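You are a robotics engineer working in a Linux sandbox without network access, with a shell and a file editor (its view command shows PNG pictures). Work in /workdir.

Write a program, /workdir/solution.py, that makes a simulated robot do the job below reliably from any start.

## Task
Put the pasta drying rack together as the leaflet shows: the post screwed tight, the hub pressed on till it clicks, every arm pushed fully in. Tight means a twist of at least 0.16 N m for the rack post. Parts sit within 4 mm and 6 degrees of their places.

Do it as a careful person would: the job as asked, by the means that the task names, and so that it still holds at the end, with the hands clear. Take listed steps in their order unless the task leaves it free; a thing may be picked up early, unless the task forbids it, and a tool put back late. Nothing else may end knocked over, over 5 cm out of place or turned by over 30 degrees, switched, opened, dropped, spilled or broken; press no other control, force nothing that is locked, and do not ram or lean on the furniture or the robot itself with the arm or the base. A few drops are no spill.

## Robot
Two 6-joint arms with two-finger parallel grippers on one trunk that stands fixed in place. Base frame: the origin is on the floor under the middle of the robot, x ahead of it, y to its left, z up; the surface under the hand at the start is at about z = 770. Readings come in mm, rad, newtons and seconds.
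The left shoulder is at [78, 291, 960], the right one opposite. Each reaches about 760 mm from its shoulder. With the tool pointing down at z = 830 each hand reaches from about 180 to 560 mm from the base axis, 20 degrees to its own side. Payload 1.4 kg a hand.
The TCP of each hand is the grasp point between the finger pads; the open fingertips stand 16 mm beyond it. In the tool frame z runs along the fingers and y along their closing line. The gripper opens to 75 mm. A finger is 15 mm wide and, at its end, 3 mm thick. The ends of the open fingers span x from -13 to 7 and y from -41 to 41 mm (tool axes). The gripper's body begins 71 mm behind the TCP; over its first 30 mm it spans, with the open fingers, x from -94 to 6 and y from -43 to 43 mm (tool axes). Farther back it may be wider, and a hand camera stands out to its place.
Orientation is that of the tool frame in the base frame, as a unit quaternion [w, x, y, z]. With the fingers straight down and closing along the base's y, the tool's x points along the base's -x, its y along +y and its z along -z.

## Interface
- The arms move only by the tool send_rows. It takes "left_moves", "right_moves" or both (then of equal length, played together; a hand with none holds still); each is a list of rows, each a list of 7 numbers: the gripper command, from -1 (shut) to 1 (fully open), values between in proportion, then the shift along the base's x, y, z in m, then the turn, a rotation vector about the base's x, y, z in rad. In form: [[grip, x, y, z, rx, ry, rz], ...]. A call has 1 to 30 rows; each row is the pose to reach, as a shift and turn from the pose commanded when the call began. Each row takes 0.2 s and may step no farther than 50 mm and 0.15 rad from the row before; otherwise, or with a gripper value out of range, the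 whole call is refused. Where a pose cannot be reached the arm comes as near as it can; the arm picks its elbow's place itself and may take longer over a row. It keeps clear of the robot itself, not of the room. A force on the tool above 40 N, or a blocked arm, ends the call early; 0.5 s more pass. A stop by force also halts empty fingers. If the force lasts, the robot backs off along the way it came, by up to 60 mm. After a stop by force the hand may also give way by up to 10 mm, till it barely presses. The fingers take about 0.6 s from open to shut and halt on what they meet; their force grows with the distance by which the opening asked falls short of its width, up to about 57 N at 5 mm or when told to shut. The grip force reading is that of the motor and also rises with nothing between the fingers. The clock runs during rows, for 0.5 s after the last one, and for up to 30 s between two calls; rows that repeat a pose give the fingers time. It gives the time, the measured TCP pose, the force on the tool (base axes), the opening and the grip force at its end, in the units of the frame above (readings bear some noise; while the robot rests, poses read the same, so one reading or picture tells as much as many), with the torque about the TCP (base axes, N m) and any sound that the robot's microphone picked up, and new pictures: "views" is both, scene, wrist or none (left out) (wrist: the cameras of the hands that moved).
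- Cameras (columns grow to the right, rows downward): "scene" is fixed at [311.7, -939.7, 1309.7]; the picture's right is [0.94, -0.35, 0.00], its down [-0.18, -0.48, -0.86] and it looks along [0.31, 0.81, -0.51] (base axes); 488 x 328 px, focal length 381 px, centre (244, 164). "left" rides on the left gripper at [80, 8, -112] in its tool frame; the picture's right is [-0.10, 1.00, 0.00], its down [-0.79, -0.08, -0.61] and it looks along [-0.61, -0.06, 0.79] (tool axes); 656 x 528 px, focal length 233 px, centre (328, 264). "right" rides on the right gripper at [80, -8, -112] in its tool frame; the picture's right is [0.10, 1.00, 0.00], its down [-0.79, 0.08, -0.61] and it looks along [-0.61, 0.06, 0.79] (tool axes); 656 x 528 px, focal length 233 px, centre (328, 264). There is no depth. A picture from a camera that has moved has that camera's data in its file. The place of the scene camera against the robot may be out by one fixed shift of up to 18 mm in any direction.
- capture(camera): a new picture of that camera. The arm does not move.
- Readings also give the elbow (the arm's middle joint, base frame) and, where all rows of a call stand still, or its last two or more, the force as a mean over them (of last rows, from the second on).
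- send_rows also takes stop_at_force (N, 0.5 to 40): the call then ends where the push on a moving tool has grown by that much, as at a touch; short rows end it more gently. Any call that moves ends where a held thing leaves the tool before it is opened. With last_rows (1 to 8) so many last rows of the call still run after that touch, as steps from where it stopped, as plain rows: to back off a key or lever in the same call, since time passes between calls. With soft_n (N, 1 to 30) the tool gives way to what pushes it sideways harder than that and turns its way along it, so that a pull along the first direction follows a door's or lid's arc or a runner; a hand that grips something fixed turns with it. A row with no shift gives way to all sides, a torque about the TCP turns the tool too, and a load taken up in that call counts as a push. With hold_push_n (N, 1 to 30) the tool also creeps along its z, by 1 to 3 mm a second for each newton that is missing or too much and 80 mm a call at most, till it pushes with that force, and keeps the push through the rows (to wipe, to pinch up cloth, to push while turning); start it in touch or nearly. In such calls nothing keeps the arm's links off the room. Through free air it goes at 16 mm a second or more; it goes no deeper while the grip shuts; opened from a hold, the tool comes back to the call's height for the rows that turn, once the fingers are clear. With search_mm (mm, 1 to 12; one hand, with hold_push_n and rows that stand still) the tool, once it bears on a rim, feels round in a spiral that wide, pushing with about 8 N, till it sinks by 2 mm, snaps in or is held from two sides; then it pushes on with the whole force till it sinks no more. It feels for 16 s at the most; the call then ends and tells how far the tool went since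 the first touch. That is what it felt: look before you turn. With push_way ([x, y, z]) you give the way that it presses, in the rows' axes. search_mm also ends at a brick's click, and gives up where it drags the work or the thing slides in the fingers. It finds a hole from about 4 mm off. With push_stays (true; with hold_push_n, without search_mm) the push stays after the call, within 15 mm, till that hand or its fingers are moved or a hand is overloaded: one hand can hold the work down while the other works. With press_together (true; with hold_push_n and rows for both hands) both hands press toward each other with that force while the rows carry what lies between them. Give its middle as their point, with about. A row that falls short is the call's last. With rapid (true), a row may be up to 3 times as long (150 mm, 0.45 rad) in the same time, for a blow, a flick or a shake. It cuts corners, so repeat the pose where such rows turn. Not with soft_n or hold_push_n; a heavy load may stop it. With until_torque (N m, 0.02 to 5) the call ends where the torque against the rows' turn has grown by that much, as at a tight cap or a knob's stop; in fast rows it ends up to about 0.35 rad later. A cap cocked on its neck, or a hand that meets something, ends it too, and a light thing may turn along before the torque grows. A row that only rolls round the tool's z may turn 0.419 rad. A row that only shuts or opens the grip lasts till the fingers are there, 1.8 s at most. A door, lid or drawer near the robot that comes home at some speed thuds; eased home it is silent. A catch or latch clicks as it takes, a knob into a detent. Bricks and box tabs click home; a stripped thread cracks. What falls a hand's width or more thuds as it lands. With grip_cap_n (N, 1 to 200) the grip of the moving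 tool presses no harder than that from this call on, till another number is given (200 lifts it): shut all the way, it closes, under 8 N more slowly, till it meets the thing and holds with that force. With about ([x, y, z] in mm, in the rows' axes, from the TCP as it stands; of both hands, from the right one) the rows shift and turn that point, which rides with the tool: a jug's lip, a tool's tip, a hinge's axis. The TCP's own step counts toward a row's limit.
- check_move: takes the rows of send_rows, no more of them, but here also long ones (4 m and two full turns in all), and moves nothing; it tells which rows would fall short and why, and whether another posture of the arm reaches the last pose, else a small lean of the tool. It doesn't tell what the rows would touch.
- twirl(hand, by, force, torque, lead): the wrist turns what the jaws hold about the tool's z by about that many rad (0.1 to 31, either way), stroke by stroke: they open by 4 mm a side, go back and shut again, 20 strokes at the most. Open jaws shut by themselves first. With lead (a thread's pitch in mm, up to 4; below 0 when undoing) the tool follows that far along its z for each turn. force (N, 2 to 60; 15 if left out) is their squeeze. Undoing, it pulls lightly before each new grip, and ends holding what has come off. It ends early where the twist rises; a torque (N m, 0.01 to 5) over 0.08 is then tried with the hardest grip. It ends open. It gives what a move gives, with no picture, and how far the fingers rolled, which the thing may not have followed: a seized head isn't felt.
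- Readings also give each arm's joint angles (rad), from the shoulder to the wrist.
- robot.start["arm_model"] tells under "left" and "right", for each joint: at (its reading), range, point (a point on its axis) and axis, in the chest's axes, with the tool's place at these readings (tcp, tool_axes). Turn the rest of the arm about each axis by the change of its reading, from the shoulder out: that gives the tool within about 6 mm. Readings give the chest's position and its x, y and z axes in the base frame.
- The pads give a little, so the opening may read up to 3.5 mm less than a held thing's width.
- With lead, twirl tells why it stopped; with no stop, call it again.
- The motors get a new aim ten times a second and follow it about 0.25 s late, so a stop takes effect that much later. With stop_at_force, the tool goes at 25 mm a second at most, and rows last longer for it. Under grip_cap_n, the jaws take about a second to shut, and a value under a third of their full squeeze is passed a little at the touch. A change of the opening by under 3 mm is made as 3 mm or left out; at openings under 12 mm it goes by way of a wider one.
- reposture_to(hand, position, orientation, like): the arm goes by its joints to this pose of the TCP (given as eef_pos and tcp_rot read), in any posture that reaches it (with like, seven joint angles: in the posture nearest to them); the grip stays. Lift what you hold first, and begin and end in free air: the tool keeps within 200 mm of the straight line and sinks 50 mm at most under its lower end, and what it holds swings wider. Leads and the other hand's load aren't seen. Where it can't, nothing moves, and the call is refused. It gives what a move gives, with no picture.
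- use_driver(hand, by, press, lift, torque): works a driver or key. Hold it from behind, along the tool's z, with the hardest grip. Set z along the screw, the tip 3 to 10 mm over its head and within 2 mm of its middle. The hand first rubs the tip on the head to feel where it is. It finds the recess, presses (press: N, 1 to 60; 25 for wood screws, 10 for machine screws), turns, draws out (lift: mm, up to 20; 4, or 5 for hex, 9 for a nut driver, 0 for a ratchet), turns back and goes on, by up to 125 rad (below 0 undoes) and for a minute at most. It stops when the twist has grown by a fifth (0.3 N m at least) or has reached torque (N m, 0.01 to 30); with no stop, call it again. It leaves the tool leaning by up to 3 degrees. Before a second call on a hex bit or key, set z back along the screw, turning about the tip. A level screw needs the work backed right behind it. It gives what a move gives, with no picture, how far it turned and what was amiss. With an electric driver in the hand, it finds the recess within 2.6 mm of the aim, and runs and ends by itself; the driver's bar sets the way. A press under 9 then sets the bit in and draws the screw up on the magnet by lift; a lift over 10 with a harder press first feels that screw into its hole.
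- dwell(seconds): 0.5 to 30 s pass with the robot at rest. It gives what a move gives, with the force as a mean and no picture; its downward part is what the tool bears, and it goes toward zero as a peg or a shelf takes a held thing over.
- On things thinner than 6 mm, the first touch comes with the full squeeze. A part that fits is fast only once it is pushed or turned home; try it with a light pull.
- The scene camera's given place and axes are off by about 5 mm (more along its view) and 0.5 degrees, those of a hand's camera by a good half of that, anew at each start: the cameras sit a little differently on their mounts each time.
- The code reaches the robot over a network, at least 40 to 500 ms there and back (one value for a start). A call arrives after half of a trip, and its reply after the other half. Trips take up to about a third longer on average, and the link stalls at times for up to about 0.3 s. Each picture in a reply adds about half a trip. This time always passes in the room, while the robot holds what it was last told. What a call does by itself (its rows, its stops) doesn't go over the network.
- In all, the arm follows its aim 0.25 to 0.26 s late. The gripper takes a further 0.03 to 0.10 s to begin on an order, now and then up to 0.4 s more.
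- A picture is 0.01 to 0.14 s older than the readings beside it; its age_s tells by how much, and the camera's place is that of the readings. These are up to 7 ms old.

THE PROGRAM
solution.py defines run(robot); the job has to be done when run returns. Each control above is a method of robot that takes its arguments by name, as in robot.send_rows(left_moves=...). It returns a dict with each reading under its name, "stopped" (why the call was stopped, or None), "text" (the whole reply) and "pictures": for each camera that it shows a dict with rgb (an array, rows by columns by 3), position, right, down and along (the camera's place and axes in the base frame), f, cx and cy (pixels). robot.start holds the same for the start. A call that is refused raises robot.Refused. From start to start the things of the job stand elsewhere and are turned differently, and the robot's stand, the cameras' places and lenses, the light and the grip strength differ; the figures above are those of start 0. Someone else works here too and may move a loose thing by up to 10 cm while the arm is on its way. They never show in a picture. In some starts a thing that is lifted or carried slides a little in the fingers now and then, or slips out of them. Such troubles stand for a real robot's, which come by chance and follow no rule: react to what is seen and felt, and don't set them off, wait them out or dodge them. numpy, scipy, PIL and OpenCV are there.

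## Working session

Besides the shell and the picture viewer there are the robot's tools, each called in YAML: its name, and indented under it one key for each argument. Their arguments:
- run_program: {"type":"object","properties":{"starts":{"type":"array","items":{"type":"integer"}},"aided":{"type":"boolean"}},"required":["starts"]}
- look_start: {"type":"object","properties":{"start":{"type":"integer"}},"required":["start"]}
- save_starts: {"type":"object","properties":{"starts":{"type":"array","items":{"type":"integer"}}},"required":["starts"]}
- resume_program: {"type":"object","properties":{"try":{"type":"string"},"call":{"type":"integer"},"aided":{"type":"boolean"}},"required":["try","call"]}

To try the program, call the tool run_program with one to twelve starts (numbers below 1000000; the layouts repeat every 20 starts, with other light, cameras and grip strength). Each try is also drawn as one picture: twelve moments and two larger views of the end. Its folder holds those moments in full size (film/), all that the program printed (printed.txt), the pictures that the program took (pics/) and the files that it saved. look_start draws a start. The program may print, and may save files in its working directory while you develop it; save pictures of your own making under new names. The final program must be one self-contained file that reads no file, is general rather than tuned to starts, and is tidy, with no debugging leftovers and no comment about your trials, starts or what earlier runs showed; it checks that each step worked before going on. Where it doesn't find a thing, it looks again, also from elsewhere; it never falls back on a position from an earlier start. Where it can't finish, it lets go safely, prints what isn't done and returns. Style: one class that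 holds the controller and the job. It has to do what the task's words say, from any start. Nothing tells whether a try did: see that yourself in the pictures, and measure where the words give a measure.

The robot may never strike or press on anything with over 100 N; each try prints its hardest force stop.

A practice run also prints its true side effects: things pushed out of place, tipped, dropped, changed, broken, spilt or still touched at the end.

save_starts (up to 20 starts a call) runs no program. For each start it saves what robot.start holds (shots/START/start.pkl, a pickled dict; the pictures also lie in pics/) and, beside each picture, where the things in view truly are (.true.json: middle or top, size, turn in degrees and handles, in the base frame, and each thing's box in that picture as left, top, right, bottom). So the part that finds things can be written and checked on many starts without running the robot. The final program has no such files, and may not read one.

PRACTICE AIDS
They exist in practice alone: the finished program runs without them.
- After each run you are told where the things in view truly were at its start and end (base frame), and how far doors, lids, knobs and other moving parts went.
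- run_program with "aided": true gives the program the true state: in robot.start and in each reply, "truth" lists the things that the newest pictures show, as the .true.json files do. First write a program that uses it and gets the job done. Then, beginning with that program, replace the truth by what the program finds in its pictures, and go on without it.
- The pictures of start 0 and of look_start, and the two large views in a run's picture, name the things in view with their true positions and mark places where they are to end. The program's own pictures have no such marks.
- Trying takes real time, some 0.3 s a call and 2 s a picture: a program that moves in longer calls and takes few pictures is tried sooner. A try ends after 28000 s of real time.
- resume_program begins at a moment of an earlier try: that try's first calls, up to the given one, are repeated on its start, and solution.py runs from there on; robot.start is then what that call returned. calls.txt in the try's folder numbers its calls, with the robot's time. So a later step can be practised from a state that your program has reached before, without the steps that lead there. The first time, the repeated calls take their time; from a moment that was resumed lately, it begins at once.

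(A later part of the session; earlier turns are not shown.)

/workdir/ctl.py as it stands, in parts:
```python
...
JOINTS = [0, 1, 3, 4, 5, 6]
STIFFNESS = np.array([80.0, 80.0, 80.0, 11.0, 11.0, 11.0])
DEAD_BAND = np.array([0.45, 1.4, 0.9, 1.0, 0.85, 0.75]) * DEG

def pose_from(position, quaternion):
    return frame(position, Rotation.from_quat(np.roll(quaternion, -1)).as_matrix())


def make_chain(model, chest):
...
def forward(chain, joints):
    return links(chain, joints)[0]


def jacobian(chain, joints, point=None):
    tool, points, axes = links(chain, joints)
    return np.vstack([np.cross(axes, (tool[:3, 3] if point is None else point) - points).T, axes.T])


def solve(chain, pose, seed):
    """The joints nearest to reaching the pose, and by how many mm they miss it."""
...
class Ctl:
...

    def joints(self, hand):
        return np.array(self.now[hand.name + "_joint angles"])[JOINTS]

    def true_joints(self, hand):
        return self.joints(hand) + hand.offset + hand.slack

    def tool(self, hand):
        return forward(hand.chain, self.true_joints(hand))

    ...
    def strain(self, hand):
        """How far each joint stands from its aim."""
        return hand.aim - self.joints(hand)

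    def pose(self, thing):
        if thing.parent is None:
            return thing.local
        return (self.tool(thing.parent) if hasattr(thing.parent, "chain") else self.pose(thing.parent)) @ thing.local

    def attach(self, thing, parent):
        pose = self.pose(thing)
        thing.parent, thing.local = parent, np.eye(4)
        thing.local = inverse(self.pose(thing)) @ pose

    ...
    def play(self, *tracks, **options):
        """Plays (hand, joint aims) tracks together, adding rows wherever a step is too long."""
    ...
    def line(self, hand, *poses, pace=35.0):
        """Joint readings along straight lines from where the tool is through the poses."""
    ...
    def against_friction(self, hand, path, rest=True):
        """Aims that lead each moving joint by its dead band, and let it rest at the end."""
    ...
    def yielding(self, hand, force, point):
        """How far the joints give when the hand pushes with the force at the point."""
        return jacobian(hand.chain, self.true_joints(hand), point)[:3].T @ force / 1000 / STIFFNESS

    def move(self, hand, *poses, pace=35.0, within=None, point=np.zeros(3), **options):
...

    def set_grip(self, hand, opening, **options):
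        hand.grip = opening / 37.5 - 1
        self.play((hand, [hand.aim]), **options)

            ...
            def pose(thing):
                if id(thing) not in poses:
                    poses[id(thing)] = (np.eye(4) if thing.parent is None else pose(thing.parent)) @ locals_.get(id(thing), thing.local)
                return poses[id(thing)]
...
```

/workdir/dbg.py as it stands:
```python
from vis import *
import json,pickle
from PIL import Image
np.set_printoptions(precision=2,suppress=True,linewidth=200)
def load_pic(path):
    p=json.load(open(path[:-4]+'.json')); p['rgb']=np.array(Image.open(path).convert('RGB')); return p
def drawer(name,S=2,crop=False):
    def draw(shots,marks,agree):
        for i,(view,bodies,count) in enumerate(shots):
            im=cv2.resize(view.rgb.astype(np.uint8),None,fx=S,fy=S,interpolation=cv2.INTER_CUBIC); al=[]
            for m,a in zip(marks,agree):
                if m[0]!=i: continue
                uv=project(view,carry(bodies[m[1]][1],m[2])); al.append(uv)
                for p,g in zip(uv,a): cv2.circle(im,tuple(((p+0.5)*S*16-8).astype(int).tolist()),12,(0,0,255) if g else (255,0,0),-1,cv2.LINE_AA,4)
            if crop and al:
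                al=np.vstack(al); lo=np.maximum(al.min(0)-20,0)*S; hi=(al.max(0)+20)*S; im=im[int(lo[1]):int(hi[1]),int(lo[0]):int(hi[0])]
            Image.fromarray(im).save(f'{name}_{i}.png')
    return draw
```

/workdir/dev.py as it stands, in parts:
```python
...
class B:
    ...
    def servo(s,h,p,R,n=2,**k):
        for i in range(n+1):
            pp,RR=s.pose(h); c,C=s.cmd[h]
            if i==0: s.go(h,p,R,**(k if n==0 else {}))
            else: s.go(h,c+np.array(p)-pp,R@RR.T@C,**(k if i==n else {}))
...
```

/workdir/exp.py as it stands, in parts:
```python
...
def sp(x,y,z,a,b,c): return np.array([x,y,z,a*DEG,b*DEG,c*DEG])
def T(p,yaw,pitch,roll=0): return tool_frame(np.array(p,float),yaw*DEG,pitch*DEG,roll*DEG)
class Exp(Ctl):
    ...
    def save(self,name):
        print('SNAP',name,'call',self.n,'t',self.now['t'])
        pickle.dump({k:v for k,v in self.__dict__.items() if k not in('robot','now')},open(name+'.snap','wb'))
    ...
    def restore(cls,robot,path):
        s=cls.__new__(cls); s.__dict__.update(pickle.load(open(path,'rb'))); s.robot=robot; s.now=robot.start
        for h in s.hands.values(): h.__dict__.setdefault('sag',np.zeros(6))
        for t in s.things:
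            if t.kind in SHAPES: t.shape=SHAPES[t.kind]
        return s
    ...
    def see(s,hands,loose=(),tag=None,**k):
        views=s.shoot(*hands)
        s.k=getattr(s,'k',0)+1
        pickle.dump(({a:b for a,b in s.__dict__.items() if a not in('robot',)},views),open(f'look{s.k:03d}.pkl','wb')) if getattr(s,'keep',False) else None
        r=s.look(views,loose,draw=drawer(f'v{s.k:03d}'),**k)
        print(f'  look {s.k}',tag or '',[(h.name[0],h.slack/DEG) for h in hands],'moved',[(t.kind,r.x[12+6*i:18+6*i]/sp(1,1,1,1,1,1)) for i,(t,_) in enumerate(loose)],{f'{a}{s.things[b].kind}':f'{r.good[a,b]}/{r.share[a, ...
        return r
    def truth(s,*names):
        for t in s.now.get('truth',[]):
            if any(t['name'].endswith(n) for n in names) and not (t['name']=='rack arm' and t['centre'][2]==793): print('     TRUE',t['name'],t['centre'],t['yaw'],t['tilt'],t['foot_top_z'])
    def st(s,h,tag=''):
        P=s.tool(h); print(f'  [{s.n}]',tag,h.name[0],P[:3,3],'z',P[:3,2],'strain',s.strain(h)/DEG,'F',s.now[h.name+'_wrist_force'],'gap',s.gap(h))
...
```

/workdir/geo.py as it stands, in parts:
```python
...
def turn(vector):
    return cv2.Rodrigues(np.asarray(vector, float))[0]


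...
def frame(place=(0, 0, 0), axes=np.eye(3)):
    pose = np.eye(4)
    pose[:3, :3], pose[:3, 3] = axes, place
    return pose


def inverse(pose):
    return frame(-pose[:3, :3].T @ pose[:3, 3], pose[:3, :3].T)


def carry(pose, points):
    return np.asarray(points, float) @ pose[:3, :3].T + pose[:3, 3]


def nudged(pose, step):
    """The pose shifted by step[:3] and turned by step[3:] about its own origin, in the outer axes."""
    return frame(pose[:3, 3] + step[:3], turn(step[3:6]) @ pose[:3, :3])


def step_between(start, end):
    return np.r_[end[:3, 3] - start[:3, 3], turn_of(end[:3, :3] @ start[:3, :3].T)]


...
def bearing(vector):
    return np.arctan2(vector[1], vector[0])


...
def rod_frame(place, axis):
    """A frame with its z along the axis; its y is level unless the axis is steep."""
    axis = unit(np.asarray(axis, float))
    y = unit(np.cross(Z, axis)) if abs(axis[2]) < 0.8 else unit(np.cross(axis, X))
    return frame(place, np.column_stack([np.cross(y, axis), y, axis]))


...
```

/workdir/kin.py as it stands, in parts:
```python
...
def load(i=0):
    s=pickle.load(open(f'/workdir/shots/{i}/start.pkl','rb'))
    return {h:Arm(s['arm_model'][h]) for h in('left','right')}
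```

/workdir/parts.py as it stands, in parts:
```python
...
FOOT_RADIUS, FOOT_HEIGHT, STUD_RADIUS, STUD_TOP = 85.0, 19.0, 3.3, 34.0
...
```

```bash
cd /workdir && cat runs/008_start0/calls.txt | tail -25; cat > solution.py <<'EOF'
import sys; sys.path.insert(0,'/workdir')
from exp import *
def wiggle(s,h,goal,point,way,push,radii,per=6):
    side=rod_frame([0,0,0],way)[:3,:2]
    q=s.true_joints(h); path=[]
    for k,r in enumerate(radii):
        a=2*np.pi*k/per
        q,_=solve(h.chain,nudged(goal,np.r_[side@[r*np.cos(a),r*np.sin(a)],0,0,0]),q); path.append(q-h.offset-h.slack)
    aims=[];prev=s.joints(h)
    for q in path:
        aims.append(q+np.clip((q-prev)/(0.1*DEG),-1,1)*DEAD_BAND+h.sag+s.yielding(h,way*push,carry(goal,point))); prev=q
    s.play((h,aims))
def run(robot):
    s=Exp.restore(robot,'/workdir/runs/008_start0/above.snap'); R,L=s.right,s.left; s.keep=False; s.k=0; s.verbose=False
    R.sag[:]=0
    stud=carry(s.pose(s.foot),[0,0,STUD_TOP])
    def aim(h): return frame(stud+Z*h,turn(Z*15*DEG))@frame(axes=turn(Z*(-bearing(inverse(s.post.local)[:3,2]))))@inverse(s.post.local)
    def rep(): P=s.pose(s.post); print('   post',P[:3,3]-stud,P[:3,2]); s.truth('post'); s.st(R)
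    for r in (1.5,2.5,3.5):
        wiggle(s,R,aim(-1),s.post.local[:3,3],-Z,2.5,[r]*12+[r/2]*3+[0]*2); s.see([R,L],[(s.post,sp(1,1,1,1,1,1))]); rep()
        if s.pose(s.post)[2,3]<stud[2]-3: break
    s.save('in')
EOF
```

```text
19 38.0 s send_rows
20 40.4 s send_rows
21 41.4 s send_rows
22 47.5 s send_rows
23 50.8 s send_rows
24 53.0 s send_rows
25 54.0 s send_rows
26 57.5 s send_rows
27 59.0 s send_rows
28 60.6 s send_rows
29 62.1 s send_rows
30 63.7 s send_rows
31 64.7 s send_rows
32 68.2 s send_rows
33 69.7 s send_rows
34 71.3 s send_rows
35 72.8 s send_rows
36 74.4 s send_rows
37 75.4 s send_rows
38 78.7 s send_rows
39 79.6 s send_rows
40 82.8 s send_rows
41 83.8 s send_rows
42 87.2 s send_rows
43 88.1 s send_rows
```

resume_program:
  try: "008_start0"
  call: 37
  aided: true

```text
start 0: the program ran to its end; ended at 95 s after 6 calls; force stops 0; side effects: pasta post is still touched; picture: runs/009_start0/film.png
truly, at the start (base frame, mm): rack arm middle [520.0, 109.0, 793.0], turned -90.0 degrees; rack arm middle [520.0, -391.0, 793.0], turned -90.0 degrees; rack arm middle [520.0, 154.0, 793.0], turned -90.0 degrees; rack arm middle [520.0, -436.0, 793.0], turned -90.0 degrees; rack arm middle [520.0, 199.0, 793.0], turned -90.0 degrees; rack arm middle [520.0, -481.0, 793.0], turned -90.0 degrees; rack arm middle [520.0, 244.0, 793.0], turned -90.0 degrees; rack arm middle [520.0, -526.0, 793.0], turned -90.0 degrees; rack post middle [553.0, -327.0, 801.0], turned -90.0 degrees; rack hub middle [510.0, 32.0, 806.0], turned -90.0 degrees
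truly, at the end (base frame, mm): rack arm middle [520.0, -391.0, 793.0], turned -90.0 degrees; rack arm middle [520.0, -436.0, 793.0], turned -90.0 degrees; rack arm middle [520.0, -481.0, 793.0], turned -90.0 degrees; rack arm middle [520.0, -526.0, 793.0], turned -90.0 degrees; rack post middle [639.0, -144.0, 920.0], turned -68.0 degrees; rack hub middle [510.0, 32.0, 806.0], turned -90.0 degrees; pasta rack foot middle [638.0, -140.0, 796.0], turned -90.0 degrees; green work board middle [570.0, -140.0, 783.0], turned -90.0 degrees; pasta rack leaflet middle [892.0, -106.0, 903.0], turned -90.0 degrees; fork middle [945.0, -380.0, 773.0], turned -177.0 degrees; pepper mill top middle [1059.0, -176.0, 914.0], turned to -0.0 degrees (shut 0.0, open 360.0); pepper mill middle [1059.0, -176.0, 830.0], turned 96.0 degrees; tomato ketchup bottle middle [1070.0, -250.0, 868.0], turned 0.0 degrees; tomato ketchup bottle flip lid middle [1070.0, -250.0, 970.0], turned to -0.0 degrees (shut 0.0, open 150.0)
truly, parts that move: pepper mill top turns from 0 (shut) to 360 (open) degrees: -0 at the start, -0 to -0 on the way, -0 at the end; tomato ketchup bottle flip lid turns from 0 (shut) to 150 (open) degrees: -0 at the start, -0 to -0 on the way, -0 at the end
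  look 1  [('r', array([-0.04,  0.5 , -0.41, -0.06, -0.06, -0.09])), ('l', array([-0.2 , -0.14,  1.02, -0.18,  0.05, -0.49]))] moved [('post', array([ 0.01,  0.  , -0.11, -0.  ,  0.02,  0.03]))] {'0foot': '86/0.8', '0post': '77/1.0', '1foot': '189/0.9', '1post': '68/1.0', '1hub': '2/0.7'}
   post [-0.72 -3.52 -0.75] [ 0. -0.  1.]
     TRUE rack post [638.0, -144.0, 920.0] -68.0 0 [813.0, 1028.0]
  [39]  r [ 637.6  -144.33  896.66] z [ 0.97  0.25 -0.  ] strain [ 0.29  1.24  0.34  2.98 -0.32 -0.37] F [-1.5, -1.4, 1.9] gap 26.9
  look 2  [('r', array([-0.06,  0.59, -0.42, -0.09, -0.08, -0.11])), ('l', array([-0.17, -0.17,  1.07, -0.2 , -0.  , -0.43]))] moved [('post', array([-0.  ,  0.05,  0.02,  0.  , -0.01,  0.03]))] {'0foot': '89/0.8', '0post': '74/0.9', '1foot': '192/1.0', '1post': '68/1.0', '1hub': '1/1.0'}
   post [ 1.18 -3.09 -0.81] [-0.   -0.01  1.  ]
     TRUE rack post [639.0, -144.0, 920.0] -68.0 1 [813.0, 1028.0]
  [41]  r [ 639.19 -144.26  896.6 ] z [0.97 0.25 0.  ] strain [ 0.29  1.05  0.69  3.32 -0.41 -0.52] F [-0.7, -1.1, 2.7] gap 26.9
  look 3  [('r', array([ 0.02,  0.51, -0.42, -0.09, -0.05, -0.06])), ('l', array([-0.16, -0.15,  1.05, -0.16, -0.01, -0.54]))] moved [('post', array([-0.01,  0.05, -0.08, -0.  ,  0.06,  0.05]))] {'0foot': '88/0.8', '0post': '77/1.0', '1foot': '187/0.9', '1post': '68/1.0'}
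   post [ 0.7  -3.51 -0.79] [ 0.   -0.01  1.  ]
     TRUE rack post [639.0, -144.0, 920.0] -68.0 1 [813.0, 1028.0]
  [43]  r [ 638.87 -144.76  896.6 ] z [0.97 0.25 0.  ] strain [ 0.42  0.96  0.58  3.36 -0.38 -0.54] F [-0.4, -1.4, 3.1] gap 26.9
SNAP in call 43 t 95.1
```

```bash
cd /workdir && cat > solution.py <<'EOF'
import sys; sys.path.insert(0,'/workdir')
from exp import *
def run(robot):
    s=Exp.restore(robot,'/workdir/runs/008_start0/above.snap'); R,L=s.right,s.left; s.keep=False; s.k=0; s.verbose=False
    R.sag[:]=0
    P=s.tool(R); s.move(R,nudged(P,np.r_[-30,0,40,0,0,0]))
    base=R.aim.copy(); log=[]
    for j in range(6):
        top=DEAD_BAND[j]/DEG+0.9; st=0.06
        seq=np.r_[np.arange(0,top,0.2),np.arange(top,-top,-st),np.arange(-top,top,st),0]
        for a in seq:
            aim=base.copy(); aim[j]+=a*DEG
            s.play((R,[aim]))
            log.append(np.r_[j,a,s.now['t'],R.aim,s.joints(R),s.now['right_eef_pos'],s.now['right_tcp_rot']])
    np.save('log.npy',np.array(log)); pickle.dump(R.chain,open('chain.pkl','wb'))
EOF
```

```text
(no output)
```

resume_program:
  try: "008_start0"
  call: 37

```text
start 0: the program ran to its end; ended at 837 s after 787 calls; force stops 0; side effects: pasta post is still touched; picture: runs/010_start0/film.png
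truly, at the start (base frame, mm): rack arm middle [520.0, 109.0, 793.0], turned -90.0 degrees; rack arm middle [520.0, -391.0, 793.0], turned -90.0 degrees; rack arm middle [520.0, 154.0, 793.0], turned -90.0 degrees; rack arm middle [520.0, -436.0, 793.0], turned -90.0 degrees; rack arm middle [520.0, 199.0, 793.0], turned -90.0 degrees; rack arm middle [520.0, -481.0, 793.0], turned -90.0 degrees; rack arm middle [520.0, 244.0, 793.0], turned -90.0 degrees; rack arm middle [520.0, -526.0, 793.0], turned -90.0 degrees; rack post middle [553.0, -327.0, 801.0], turned -90.0 degrees; rack hub middle [510.0, 32.0, 806.0], turned -90.0 degrees
truly, at the end (base frame, mm): rack arm middle [520.0, 109.0, 793.0], turned -90.0 degrees; rack arm middle [520.0, -391.0, 793.0], turned -90.0 degrees; rack arm middle [520.0, -436.0, 793.0], turned -90.0 degrees; rack arm middle [520.0, -481.0, 793.0], turned -90.0 degrees; rack arm middle [520.0, -526.0, 793.0], turned -90.0 degrees; rack post middle [609.0, -146.0, 953.0], turned -67.0 degrees; rack hub middle [510.0, 32.0, 806.0], turned -90.0 degrees; pasta rack foot middle [638.0, -140.0, 796.0], turned -90.0 degrees; green work board middle [570.0, -140.0, 783.0], turned -90.0 degrees; pasta rack leaflet middle [892.0, -106.0, 903.0], turned -90.0 degrees; fork middle [945.0, -380.0, 773.0], turned -177.0 degrees
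truly, parts that move: pepper mill top turns from 0 (shut) to 360 (open) degrees: -0 at the start, -0 to -0 on the way, -0 at the end; tomato ketchup bottle flip lid turns from 0 (shut) to 150 (open) degrees: -0 at the start, -0 to -0 on the way, -0 at the end
```

```bash
cd /workdir && python3 -c "import matplotlib; print(matplotlib.__version__)"; cat > tmp/plot.py <<'EOF'
import numpy as np,cv2
def plot(name,panels,cols=3,W=460,H=360):
    rows=(len(panels)+cols-1)//cols
    im=np.full((rows*H,cols*W,3),255,np.uint8); C=[(200,0,0),(0,0,220),(0,150,0),(0,150,200),(150,0,150),(0,0,0)]
    for i,(title,curves) in enumerate(panels):
        ox,oy=i%cols*W,i//cols*H
        xs=np.concatenate([c[0] for c in curves]); ys=np.concatenate([c[1] for c in curves])
        x0,x1,y0,y1=xs.min(),xs.max()+1e-9,ys.min(),ys.max()+1e-9
        f=lambda x,y:(int(ox+45+(x-x0)/(x1-x0)*(W-55)),int(oy+H-25-(y-y0)/(y1-y0)*(H-45)))
        for t in np.linspace(0,1,5):
            x=x0+t*(x1-x0);y=y0+t*(y1-y0)
            cv2.line(im,f(x,y0),f(x,y1),(225,225,225));cv2.line(im,f(x0,y),f(x1,y),(225,225,225))
            cv2.putText(im,f'{x:.2f}',(f(x,y0)[0]-18,oy+H-8),0,0.38,(0,0,0));cv2.putText(im,f'{y:.2f}',(ox,f(x0,y)[1]),0,0.38,(0,0,0))
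        cv2.putText(im,title,(ox+50,oy+14),0,0.5,(0,0,0))
        for c,col in zip(curves,C*9):
            p=[f(a,b) for a,b in zip(*c)]
            for a,b in zip(p,p[1:]): cv2.line(im,a,b,col,1,cv2.LINE_AA)
            for a in p: cv2.circle(im,a,1,col,-1)
    cv2.imwrite(name,im)
EOF
cat > tmp/a.py <<'EOF'
import sys; sys.path[:0]=['/workdir','/workdir/tmp']
from exp import *; from plot import plot
L=np.load('runs/010_start0/log.npy'); ch=pickle.load(open('runs/010_start0/chain.pkl','rb'))
E=np.array([step_between(forward(ch,l[9:15]),pose_from(l[15:18],l[18:22])) for l in L])
print(E.mean(0)*[1,1,1,57,57,57],E.std(0)*[1,1,1,57,57,57])
Q=[]
for l,e in zip(L,E):
    J=jacobian(ch,l[9:15]); w=np.array([1/.03]*3+[1/.0006]*3)
    A=np.vstack([J*w[:,None],np.eye(6)/.0003]); Q.append(l[9:15]+np.linalg.lstsq(A,np.r_[(e-E.mean(0))*w,np.zeros(6)],rcond=None)[0])
Q=np.array(Q); base=L[0,3:9]
plot('tmp/p.png',[(f'J{j+1}',[(L[L[:,0]==j,1],(Q[L[:,0]==j,j]-base[j])/DEG),(L[L[:,0]==j,1],(L[L[:,0]==j,9+j]-base[j])/DEG)]) for j in range(6)])
EOF
python3 tmp/a.py
```

```text
[-0.29 -0.21  0.19  0.02 -0.   -0.02] [0.2  0.3  0.47 0.05 0.07 0.07]Traceback (most recent call last):
  File "<string>", line 1, in <module>
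    import matplotlib; print(matplotlib.__version__)
    ^^^^^^^^^^^^^^^^^
ModuleNotFoundError: No module named 'matplotlib'
```

View /workdir/tmp/p.png

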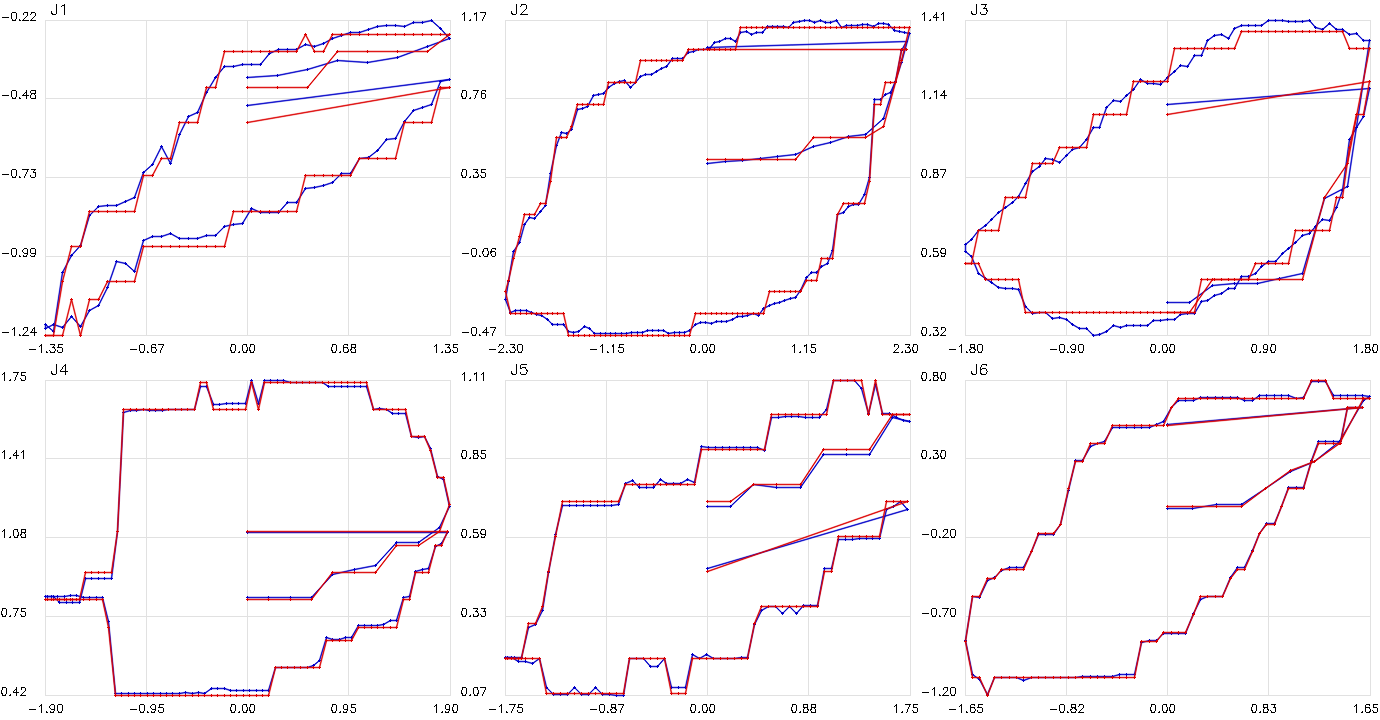

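```bash
cd /workdir && ls -la --time-style=full-iso runs/010_start0/ runs/009_start0/ | head -40; python3 - <<'EOF'
import re
s=open('ctl.py').read()
s=s.replace('''    def joints(self, hand):
        return np.array(self.now[hand.name + "_joint angles"])[JOINTS]
''','''    def joints(self, hand):
        """The joint readings, sharpened by the finer reading of the tool's pose."""
        coarse = np.array(self.now[hand.name + "_joint angles"])[JOINTS]
        miss = step_between(forward(hand.chain, coarse), pose_from(self.now[hand.name + "_eef_pos"], self.now[hand.name + "_tcp_rot"]))
        weight = np.array([8, 8, 8, 1000, 1000, 1000.0])
        slopes = jacobian(hand.chain, coarse) * weight[:, None]
        return coarse + np.linalg.solve(slopes.T @ slopes + 1500 ** 2 * np.eye(6), slopes.T @ (miss * weight))
''')
open('ctl.py','w').write(s)
EOF
cat > solution.py <<'EOF'
import sys; sys.path.insert(0,'/workdir')
from exp import *
def run(robot):
    s=Exp.restore(robot,'/workdir/runs/008_start0/above.snap'); R,L=s.right,s.left; s.keep=False; s.k=0; s.verbose=False
    R.sag[:]=0
    P=s.tool(R); s.move(R,nudged(P,np.r_[-30,0,40,0,0,0]))
    base=R.aim.copy(); rng=np.random.default_rng(0)
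    print('dither')
    for top,low,hold in ((2.4,0.8,1),(2.4,0.8,2),(1.8,0.8,1)):
      print(top,low,hold)
      for k in range(7):
        c=base+(k-3)*0.1*DEG*np.array([1,1,-1,1,1,1]); n=28//hold
        amp=np.linspace(top,low,n)*(-1.0)**np.arange(n)
        s.play((R,[c+a*DEG*np.array([.7,1.0,-1.0,1,1,.8]) for a in np.repeat(amp,hold)]+[c]))
        print((s.joints(R)-c)/DEG)
    print('creep')
    for lead in (0,0.4,-0.4,0.7,-0.7,1.0,-1.0):
        q=s.joints(R); out=[]
        for k in range(3):
            s.play((R,[base+lead*DEG*np.array([.7,1.0,-1.0,1,1,.8])]*15)); out.append((s.joints(R)-q)/DEG); q=s.joints(R)
        print(lead,*out,'strain',s.strain(R)/DEG)
EOF
```

```text
runs/009_start0/:
total 9228
drwxr-xr-x  4 agent agent    4096 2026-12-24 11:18:15.174685571 +0000 .
drwxr-xr-x 11 agent agent    4096 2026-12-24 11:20:22.614690947 +0000 ..
-rw-r--r--  1 agent agent     852 1970-01-01 00:00:00.000000000 +0000 calls.txt
drwxr-xr-x  2 agent agent    4096 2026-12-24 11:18:15.162685571 +0000 film
-rw-r--r--  1 agent agent 1571873 1970-01-01 00:00:00.000000000 +0000 film.png
-rw-r--r--  1 agent agent   55859 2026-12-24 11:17:20.284578142 +0000 in.snap
drwxr-xr-x  2 agent agent    4096 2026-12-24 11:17:18.451646801 +0000 pics
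-rw-r--r--  1 agent agent    1605 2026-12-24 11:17:20.278683256 +0000 printed.txt
-rw-r--r--  1 agent agent    1193 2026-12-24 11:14:21.685314118 +0000 solution.py
-rw-r--r--  1 agent agent 1389404 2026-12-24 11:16:22.838680833 +0000 v001_0.png
-rw-r--r--  1 agent agent 1210288 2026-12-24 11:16:23.462680859 +0000 v001_1.png
-rw-r--r--  1 agent agent 1386100 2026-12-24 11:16:51.370682037 +0000 v002_0.png
-rw-r--r--  1 agent agent 1193507 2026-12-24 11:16:52.022682064 +0000 v002_1.png
-rw-r--r--  1 agent agent 1387026 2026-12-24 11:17:19.610683228 +0000 v003_0.png
-rw-r--r--  1 agent agent 1209081 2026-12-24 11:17:20.274683256 +0000 v003_1.png

runs/010_start0/:
total 1656
drwxr-xr-x  4 agent agent    4096 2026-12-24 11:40:53.166742849 +0000 .
drwxr-xr-x 11 agent agent    4096 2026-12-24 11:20:22.614690947 +0000 ..
-rw-r--r--  1 agent agent   17961 1970-01-01 00:00:00.000000000 +0000 calls.txt
-rw-r--r--  1 agent agent     941 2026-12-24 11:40:21.323363767 +0000 chain.pkl
drwxr-xr-x  2 agent agent    4096 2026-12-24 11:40:53.018742843 +0000 film
-rw-r--r--  1 agent agent 1508569 1970-01-01 00:00:00.000000000 +0000 film.png
-rw-r--r--  1 agent agent  138464 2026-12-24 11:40:21.323080787 +0000 log.npy
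drwxr-xr-x  2 agent agent    4096 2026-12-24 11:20:27.701331473 +0000 pics
-rw-r--r--  1 agent agent       0 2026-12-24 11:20:23.210695441 +0000 printed.txt
-rw-r--r--  1 agent agent     742 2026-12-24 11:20:22.643928805 +0000 solution.py
```

resume_program:
  try: "008_start0"
  call: 37

```text
start 0: the program ran to its end; ended at 295 s after 43 calls; force stops 0; side effects: pasta post is still touched; picture: runs/011_start0/film.png
truly, at the start (base frame, mm): rack arm middle [520.0, 109.0, 793.0], turned -90.0 degrees; rack arm middle [520.0, -391.0, 793.0], turned -90.0 degrees; rack arm middle [520.0, 154.0, 793.0], turned -90.0 degrees; rack arm middle [520.0, -436.0, 793.0], turned -90.0 degrees; rack arm middle [520.0, 199.0, 793.0], turned -90.0 degrees; rack arm middle [520.0, -481.0, 793.0], turned -90.0 degrees; rack arm middle [520.0, 244.0, 793.0], turned -90.0 degrees; rack arm middle [520.0, -526.0, 793.0], turned -90.0 degrees; rack post middle [553.0, -327.0, 801.0], turned -90.0 degrees; rack hub middle [510.0, 32.0, 806.0], turned -90.0 degrees
truly, at the end (base frame, mm): rack arm middle [520.0, 109.0, 793.0], turned -90.0 degrees; rack arm middle [520.0, -391.0, 793.0], turned -90.0 degrees; rack arm middle [520.0, -436.0, 793.0], turned -90.0 degrees; rack arm middle [520.0, -481.0, 793.0], turned -90.0 degrees; rack arm middle [520.0, -526.0, 793.0], turned -90.0 degrees; rack post middle [607.0, -145.0, 948.0], turned -67.0 degrees; rack hub middle [510.0, 32.0, 806.0], turned -90.0 degrees; pasta rack foot middle [638.0, -140.0, 796.0], turned -90.0 degrees; green work board middle [570.0, -140.0, 783.0], turned -90.0 degrees; pasta rack leaflet middle [892.0, -106.0, 903.0], turned -90.0 degrees; fork middle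 [945.0, -380.0, 773.0], turned -177.0 degrees
truly, parts that move: pepper mill top turns from 0 (shut) to 360 (open) degrees: -0 at the start, -0 to -0 on the way, -0 at the end; tomato ketchup bottle flip lid turns from 0 (shut) to 150 (open) degrees: -0 at the start, -0 to -0 on the way, -0 at the end
dither
2.4 0.8 1
[-0.29  0.8   0.36  1.35  0.46  0.17]
[-0.27  0.7   0.43  1.3   0.78  0.05]
[-0.42  0.61  0.49  1.21  0.44 -0.  ]
[-0.48  0.49  0.48  1.3   0.49  0.11]
[-0.49  0.42  0.53  1.23  0.76  0.09]
[-0.48  0.5   0.36  1.12  0.7   0.01]
[-0.49  0.42  0.34  1.17  0.79 -0.01]
2.4 0.8 2
[-0.12  0.79  0.64  1.39 -0.03  0.01]
[-0.11  0.14  0.65  1.34  0.09 -0.09]
[-0.04  0.84  0.68  1.36  0.37 -0.11]
[-0.27  0.79  0.57  1.32  0.05 -0.11]
[-0.2   0.81  0.72  1.39  0.15 -0.1 ]
[-0.33  0.7   1.    1.14  0.15 -0.01]
[-0.42  0.65  1.01  1.43  0.18  0.08]
1.8 0.8 1
[-0.2   1.2   0.43  1.63  0.09  0.27]
[-0.2   1.05  0.53  1.54 -0.03  0.08]
[-0.28  0.94  0.62  1.44 -0.1   0.06]
[-0.3   0.83  0.71  1.32  0.04 -0.02]
[-0.33  0.69  0.81  1.23  0.18 -0.  ]
[-0.36  0.59  0.83  1.23  0.28 -0.11]
[-0.36  0.49  0.91  1.14  0.44 -0.01]
creep
0 [-0.11 -0.01 -0.01 -0.03 -0.03 -0.  ] [-0.01 -0.   -0.02  0.02 -0.11 -0.02] [ 0.   -0.01 -0.   -0.   -0.04 -0.  ] strain [ 0.18 -0.77 -0.58 -1.43 -0.56 -0.26]
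0.4 [ 0.09  0.04 -0.02  0.01  0.11  0.03] [-0.   -0.   -0.01  0.   -0.   -0.  ] [ 0.02  0.02 -0.06  0.02  0.03 -0.01] strain [ 0.34 -0.42 -0.88 -1.06 -0.3   0.03]
-0.4 [-0.3  -0.11  0.07 -0.01 -0.22 -0.03] [-0.01 -0.01  0.01 -0.   -0.09 -0.04] [-0.01 -0.02  0.01 -0.   -0.08 -0.  ] strain [ 0.11 -1.09 -0.18 -1.85 -0.71 -0.53]
0.7 [ 0.27  0.03 -0.05  0.06  0.24  0.08] [ 0.02  0.05 -0.09 -0.    0.04  0.  ] [ 0.    0.01 -0.03  0.   -0.    0.  ] strain [ 0.58 -0.08 -1.11 -0.81  0.12  0.27]
-0.7 [-0.39 -0.1   0.12 -0.06 -0.39 -0.08] [-0.04 -0.02  0.03 -0.   -0.15  0.  ] [ 0.   -0.05  0.05  0.02  0.    0.  ] strain [ 0.04 -1.32  0.1  -2.17 -0.74 -0.77]
1.0 [ 0.46  0.12 -0.13  0.05  0.74  0.08] [ 0.04  0.01 -0.03  0.    0.09  0.  ] [ 0.03  0.04 -0.12  0.09  0.09  0.08] strain [ 0.7   0.21 -1.32 -0.61  0.04  0.43]
-1.0 [-0.56 -0.17  0.24 -0.27 -1.07 -0.28] [-0.05  0.    0.07 -0.1  -0.13 -0.1 ] [-0.03 -0.04  0.09 -0.02 -0.09 -0.  ] strain [-0.05 -1.58  0.27 -2.21 -0.67 -0.79]
```

```bash
cd /workdir && ls -la --time-style=full-iso runs/011_start0/ | grep -E "solution|printed"; python3 - <<'EOF'
s=open('ctl.py').read()
s=s.replace('''    def set_grip(self''','''    def servo(self, hand, point, goal, within=0.5, weight=np.eye(3), tries=6):
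        """Brings a point that rides with the tool to the goal by leaning on all joints at once, each within its friction."""
        for _ in range(tries):
            place = carry(self.tool(hand), point)
            miss = weight @ (goal - place)
            if self.verbose: print('      servo', goal - place, self.strain(hand) / DEG)
            if np.linalg.norm(miss) < within:
                return True
            slopes = weight @ jacobian(hand.chain, self.true_joints(hand), place)[:3] * GIVE * DEAD_BAND
            lean = slopes.T @ np.linalg.solve(slopes @ slopes.T + 0.02 * np.eye(len(miss)), miss)
            self.play((hand, [hand.aim + DEAD_BAND * lean / max(1.0, np.abs(lean).max())]))
        return False

    def set_grip(self''')
s=s.replace('''* DEG


def pose_from''','''* DEG
GIVE = np.array([0.6, 0.22, 0.25, 0.2, 0.45, 0.25])


def pose_from''',1)
open('ctl.py','w').write(s)
EOF
cat > solution.py <<'EOF'
import sys; sys.path.insert(0,'/workdir')
from exp import *
import time
def run(robot):
    s=Exp.restore(robot,'/workdir/runs/008_start0/above.snap'); R,L=s.right,s.left; s.keep=False; s.k=0; s.verbose=True
    stud=carry(s.pose(s.foot),[0,0,STUD_TOP])
    def rep(): P=s.pose(s.post); print('   post',P[:3,3]-stud,P[:3,2]); s.truth('post'); s.st(R)
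    W=np.diag([1,1,.4])
    s.servo(R,s.post.local[:3,3],stud+Z*1.5,weight=W,tries=8)
    t=time.time(); s.see([R,L],[(s.post,sp(1,1,1,1,1,1))],widths=(3,2,2)); rep(); print(time.time()-t)
    for h in (1,-1,-3,-5,-7):
        s.servo(R,s.post.local[:3,3],stud+Z*h,within=0.6,weight=W,tries=3)
    s.see([R,L],[(s.post,sp(1,1,1,1,1,1))],widths=(3,2,2)); rep()
    s.save('in')
EOF
```

```text
-rw-r--r--  1 agent agent    1983 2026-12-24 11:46:59.734758310 +0000 printed.txt
-rw-r--r--  1 agent agent    1004 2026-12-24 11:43:33.503172955 +0000 solution.py
```

resume_program:
  try: "008_start0"
  call: 37
  aided: true

```text
start 0: the program ran to its end; ended at 101 s after 24 calls; force stops 0; side effects: pasta post is still touched; pasta post does not stay where it was left; picture: runs/012_start0/film.png
truly, at the start (base frame, mm): rack arm middle [520.0, 109.0, 793.0], turned -90.0 degrees; rack arm middle [520.0, -391.0, 793.0], turned -90.0 degrees; rack arm middle [520.0, 154.0, 793.0], turned -90.0 degrees; rack arm middle [520.0, -436.0, 793.0], turned -90.0 degrees; rack arm middle [520.0, 199.0, 793.0], turned -90.0 degrees; rack arm middle [520.0, -481.0, 793.0], turned -90.0 degrees; rack arm middle [520.0, 244.0, 793.0], turned -90.0 degrees; rack arm middle [520.0, -526.0, 793.0], turned -90.0 degrees; rack post middle [553.0, -327.0, 801.0], turned -90.0 degrees; rack hub middle [510.0, 32.0, 806.0], turned -90.0 degrees
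truly, at the end (base frame, mm): rack arm middle [520.0, -391.0, 793.0], turned -90.0 degrees; rack arm middle [520.0, -436.0, 793.0], turned -90.0 degrees; rack arm middle [520.0, -481.0, 793.0], turned -90.0 degrees; rack arm middle [520.0, -526.0, 793.0], turned -90.0 degrees; rack post middle [638.0, -140.0, 914.0], turned -68.0 degrees; rack hub middle [510.0, 32.0, 806.0], turned -90.0 degrees; pasta rack foot middle [638.0, -140.0, 796.0], turned -90.0 degrees; green work board middle [570.0, -140.0, 783.0], turned -90.0 degrees; pasta rack leaflet middle [892.0, -106.0, 903.0], turned -90.0 degrees; fork middle [945.0, -380.0, 773.0], turned -177.0 degrees; pepper mill top middle [1059.0, -176.0, 914.0], turned to -0.0 degrees (shut 0.0, open 360.0); pepper mill middle [1059.0, -176.0, 830.0], turned 96.0 degrees; tomato ketchup bottle middle [1070.0, -250.0, 868.0], turned 0.0 degrees
truly, parts that move: pepper mill top turns from 0 (shut) to 360 (open) degrees: -0 at the start, -0 to -0 on the way, -0 at the end; tomato ketchup bottle flip lid turns from 0 (shut) to 150 (open) degrees: -0 at the start, -0 to -0 on the way, -0 at the end
     servo [-0.42  1.12 -0.51] [ 1.11  0.69  0.88  0.86 -1.16 -0.58]
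      servo [-0.28  0.95 -0.34] [ 1.25  0.93  0.86  0.83 -1.3  -0.57]
      servo [-0.26  0.75 -0.06] [ 1.36  1.07  0.81  0.86 -1.4  -0.54]
      servo [-0.08  0.6   0.12] [ 1.46  1.07  0.82  0.87 -1.44 -0.51]
      servo [0.21 0.5  0.39] [ 1.53  1.06  0.74  0.83 -1.52 -0.53]
  look 1  [('r', array([-0.16,  0.58, -0.49,  0.09,  0.02, -0.12])), ('l', array([-0.23, -0.07,  1.01, -0.18,  0.06, -0.37]))] moved [('post', array([ 0.01,  0.  ,  0.  ,  0.  , -0.03,  0.01]))] {'0foot': '82/0.8', '0post': '77/1.0', '1foot': '187/0.9', '1post': '68/1.0', '1hub': '6/1.0'}
   post [ 0.32 -1.75  1.28] [ 0. -0.  1.]
     TRUE rack post [639.0, -142.0, 923.0] -68.0 1 [815.0, 1030.0]
  [46]  r [ 638.76 -142.3   898.69] z [ 0.97  0.25 -0.01] strain [ 1.55  1.06  0.51  0.77 -1.57 -0.48] F [0.6, -4.2, 0.4] gap 26.9
3.8219921588897705
      servo [-0.32  1.75 -0.28] [ 1.55  1.06  0.51  0.77 -1.57 -0.48]
      servo [-0.14  1.53  0.13] [ 1.77  1.3   0.32  0.7  -1.75 -0.43]
      servo [-0.17  1.35  0.39] [ 1.96  1.37  0.13  0.67 -1.9  -0.38]
      servo [-0.04  0.91 -1.23] [ 2.11  1.24  0.1   0.56 -2.   -0.33]
      servo [ 0.83 -0.65  0.97] [ 2.08  1.86 -0.38  0.68 -2.14 -0.48]
      servo [ 0.73 -0.71  0.95] [ 1.96  1.71 -0.69  0.56 -2.04 -0.48]
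      servo [ 0.56 -0.65 -1.15] [ 1.85  1.5  -0.9   0.46 -1.97 -0.53]
      servo [-1.8  -1.57 -0.97] [ 1.72  1.95 -0.96  0.72 -1.86 -0.5 ]
      servo [-1.87 -1.51 -1.08] [ 1.65  1.45 -0.06  0.94 -1.82 -0.49]
      servo [-1.65 -1.4  -3.12] [ 1.59  1.    0.77  1.16 -1.76 -0.51]
      servo [-0.37 -0.98 -2.25] [ 1.48  1.4   1.26  1.92 -1.72 -0.54]
      servo [-0.18 -0.75 -1.88] [ 1.36  2.3   1.23  2.12 -1.73 -0.57]
      servo [ 0.5  -0.33  1.08] [ 1.26  2.49  1.11  2.69 -1.75 -0.6 ]
      servo [ 0.43 -0.25  0.96] [ 1.21  2.11  1.01  2.64 -1.7  -0.61]
      servo [ 0.35 -0.17  0.87] [ 1.17  1.77  0.94  2.58 -1.67 -0.62]
  look 2  [('r', array([-0.17,  0.63, -0.49, -0.15, -0.07, -0.12])), ('l', array([-0.24, -0.03,  0.92, -0.05,  0.04, -0.48]))] moved [('post', array([-0.02,  0.05, -0.08, -0.  ,  0.14,  0.08]))] {'0foot': '85/0.8', '0post': '76/1.0', '1foot': '185/1.0', '1post': '66/1.0', '1hub': '20/1.0'}
   post [-0.17  0.49 -7.55] [ 0. -0.  1.]
     TRUE rack post [638.0, -140.0, 914.0] -68.0 1 [806.0, 1021.0]
  [61]  r [ 638.14 -140.3   889.85] z [ 0.97  0.26 -0.  ] strain [ 1.17  1.76  0.94  2.58 -1.67 -0.62] F [0.7, -2.5, 3.3] gap 26.9
SNAP in call 61 t 100.9
```

```bash
cd /workdir
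cat > solution.py <<'EOF'
import sys; sys.path.insert(0,'/workdir')
from exp import *
import time
def run(robot):
    s=Exp.restore(robot,'/workdir/runs/012_start0/in.snap'); R,L=s.right,s.left; s.keep=False; s.k=0; s.verbose=False
    R.sag[:]=0
    stud=carry(s.pose(s.foot),[0,0,STUD_TOP])
    def rep(): P=s.pose(s.post); print('   post',P[:3,3]-stud,P[:3,2]); s.truth('post','foot'); s.st(R)
    def arc(a,b,z,push=0):
        n=int(abs(b-a)/7)+1
        path=s.line(R,*[T([stud[0],stud[1],z],y,0) for y in np.linspace(a,b,n+1)[1:]],pace=60)
        aims=s.against_friction(R,path)
        if push:
            aims=[q+jacobian(R.chain,q+R.offset)[:3].T@(-Z*push)/1000/STIFFNESS for q in aims]
        s.play((R,aims))
    z=s.tool(R)[2,3]
    arc(15,-40,z,2.5); s.see([L],[(s.post,sp(1,1,1,1,1,1))],widths=(5,3,2)); rep()
    s.attach(s.post,s.foot)
    for k in range(4):
        s.set_grip(R,50); s.see([L],[(s.post,sp(1,1,3,1,1,1))],widths=(5,3,2)); rep()
        arc(-40,70,900); s.st(R,'back'); s.set_grip(R,0); s.st(R,'shut')
        arc(70,-40,899,1); s.st(R,'turned')
    s.set_grip(R,50); s.see([L],[(s.post,sp(1,1,3,1,1,1))],widths=(5,3,2)); rep()
    s.save('s')
EOF
```

```text
(no output)
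```

resume_program:
  try: "012_start0"
  call: 61
  aided: true

```text
start 0: the program ran to its end; ended at 149 s after 27 calls; force stops 0; side effects: none; picture: runs/013_start0/film.png
truly, at the start (base frame, mm): rack arm middle [520.0, 109.0, 793.0], turned -90.0 degrees; rack arm middle [520.0, -391.0, 793.0], turned -90.0 degrees; rack arm middle [520.0, 154.0, 793.0], turned -90.0 degrees; rack arm middle [520.0, -436.0, 793.0], turned -90.0 degrees; rack arm middle [520.0, 199.0, 793.0], turned -90.0 degrees; rack arm middle [520.0, -481.0, 793.0], turned -90.0 degrees; rack arm middle [520.0, 244.0, 793.0], turned -90.0 degrees; rack arm middle [520.0, -526.0, 793.0], turned -90.0 degrees; rack post middle [553.0, -327.0, 801.0], turned -90.0 degrees; rack hub middle [510.0, 32.0, 806.0], turned -90.0 degrees
truly, at the end (base frame, mm): rack arm middle [520.0, 109.0, 793.0], turned -90.0 degrees; rack arm middle [520.0, -391.0, 793.0], turned -90.0 degrees; rack arm middle [520.0, 154.0, 793.0], turned -90.0 degrees; rack arm middle [520.0, -436.0, 793.0], turned -90.0 degrees; rack arm middle [520.0, 199.0, 793.0], turned -90.0 degrees; rack arm middle [520.0, -481.0, 793.0], turned -90.0 degrees; rack arm middle [520.0, 244.0, 793.0], turned -90.0 degrees; rack arm middle [520.0, -526.0, 793.0], turned -90.0 degrees; rack post middle [643.0, -146.0, 911.0], turned -105.0 degrees; rack hub middle [510.0, 32.0, 806.0], turned -90.0 degrees; green work board middle [570.0, -140.0, 783.0], turned -90.0 degrees; pasta rack foot middle [643.0, -146.0, 796.0], turned -98.0 degrees; pasta rack leaflet middle [892.0, -106.0, 903.0], turned -90.0 degrees; fork middle [945.0, -380.0, 773.0], turned -177.0 degrees; pepper mill top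 middle [1059.0, -176.0, 914.0], turned to -0.0 degrees (shut 0.0, open 360.0); pepper mill middle [1059.0, -176.0, 830.0], turned 96.0 degrees
truly, parts that move: pepper mill top turns from 0 (shut) to 360 (open) degrees: -0 at the start, -0 to -0 on the way, -0 at the end; tomato ketchup bottle flip lid turns from 0 (shut) to 150 (open) degrees: -0 at the start, -0 to -0 on the way, -0 at the end
80] t=135.4 send_rows None ['right hand out of reach, approached as far as the arm can: row 1 (row 1: joint 5 at its end (1 is at the shoulder); short by 15.0 mm and 0.07 rad)']
  [80] turned r [ 641.14 -144.9   947.36] z [ 0.05  1.   -0.01] strain [ 31.67  -3.11  26.77 -43.23 158.52  24.47] F [-6.1, 0.2, 2.4] gap 26.9
  [81] t=137.7 send_rows None ["right hand out of reach, approached as far as the arm can: row 1 (row 1: the arm can't take that pose from this posture; short by 0.0 mm and 0.07 rad)"]
  look 5  [('l', array([-0.55,  0.06,  0.85,  0.03, -0.48, -0.59]))] moved [('post', array([ 0.2 , -0.32,  0.53,  0.32,  0.21, -0.  ]))] {'0foot': '104/0.6', '0post': '95/1.0'}
   post [  5.81  -3.31 -10.18] [ 0.02 -0.02  1.  ]
     TRUE rack post [643.0, -146.0, 912.0] -100.0 0 [804.0, 1019.0]
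     TRUE pasta rack foot [643.0, -146.0, 796.0] -98.0 0 [779.0, 813.0]
  [82]  r [ 645.14 -146.44  944.09] z [ 0.09  1.   -0.03] strain [ 31.71  -3.11  27.39 -46.45 156.3   25.5 ] F [-5.5, 0.6, -0.9] gap 49.9
  [83] t=141.0 send_rows None ['right hand out of reach, approached as far as the arm can: row 1 (row 1: joint 5 at its end (1 is at the shoulder); short by 17.0 mm and 0.105 rad)']
  [84] t=143.9 send_rows None ['right hand out of reach, approached as far as the arm can: row 11 (row 11: joint 5 at its end (1 is at the shoulder); short by 3.0 mm and 0.14 rad)']
  [84] back r [ 646.1  -146.88  966.37] z [0.05 1.   0.  ] strain [  1.7   -5.55  25.68 -12.72  18.96  -0.38] F [-10.3, 1.1, 1.7] gap 49.9
  [85] shut r [ 646.08 -146.98  965.64] z [0.06 1.   0.  ] strain [  1.71  -5.52  26.84 -18.11  18.35  -1.13] F [-0.9, 0.9, 2.9] gap 26.9
  [86] t=146.1 send_rows None ['right hand out of reach, approached as far as the arm can: row 1 (row 1: joint 5 at its end (1 is at the shoulder); short by 21.0 mm and 0.07 rad)']
  [86] turned r [ 645.95 -146.55  965.72] z [0.06 1.   0.  ] strain [ 31.9   -4.46  26.   -17.09 158.6   -1.03] F [-2.1, 0.9, 2.9] gap 26.9
  look 6  [('l', array([-0.54,  0.09,  0.76,  0.1 , -0.49, -0.56]))] moved [('post', array([ 0.16, -0.32, -0.26,  0.26,  0.3 , -0.  ]))] {'0foot': '107/0.6', '0post': '98/1.0'}
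   post [  5.97  -3.63 -10.45] [ 0.03 -0.03  1.  ]
     TRUE rack post [643.0, -146.0, 911.0] -105.0 0 [804.0, 1019.0]
     TRUE pasta rack foot [643.0, -146.0, 796.0] -98.0 0 [779.0, 813.0]
  [88]  r [ 646.14 -146.95  964.06] z [0.04 1.   0.  ] strain [ 31.94  -4.48  25.96 -18.02 159.49   3.38] F [-3.6, -0.3, 0.6] gap 49.9
SNAP s call 88 t 148.2
```

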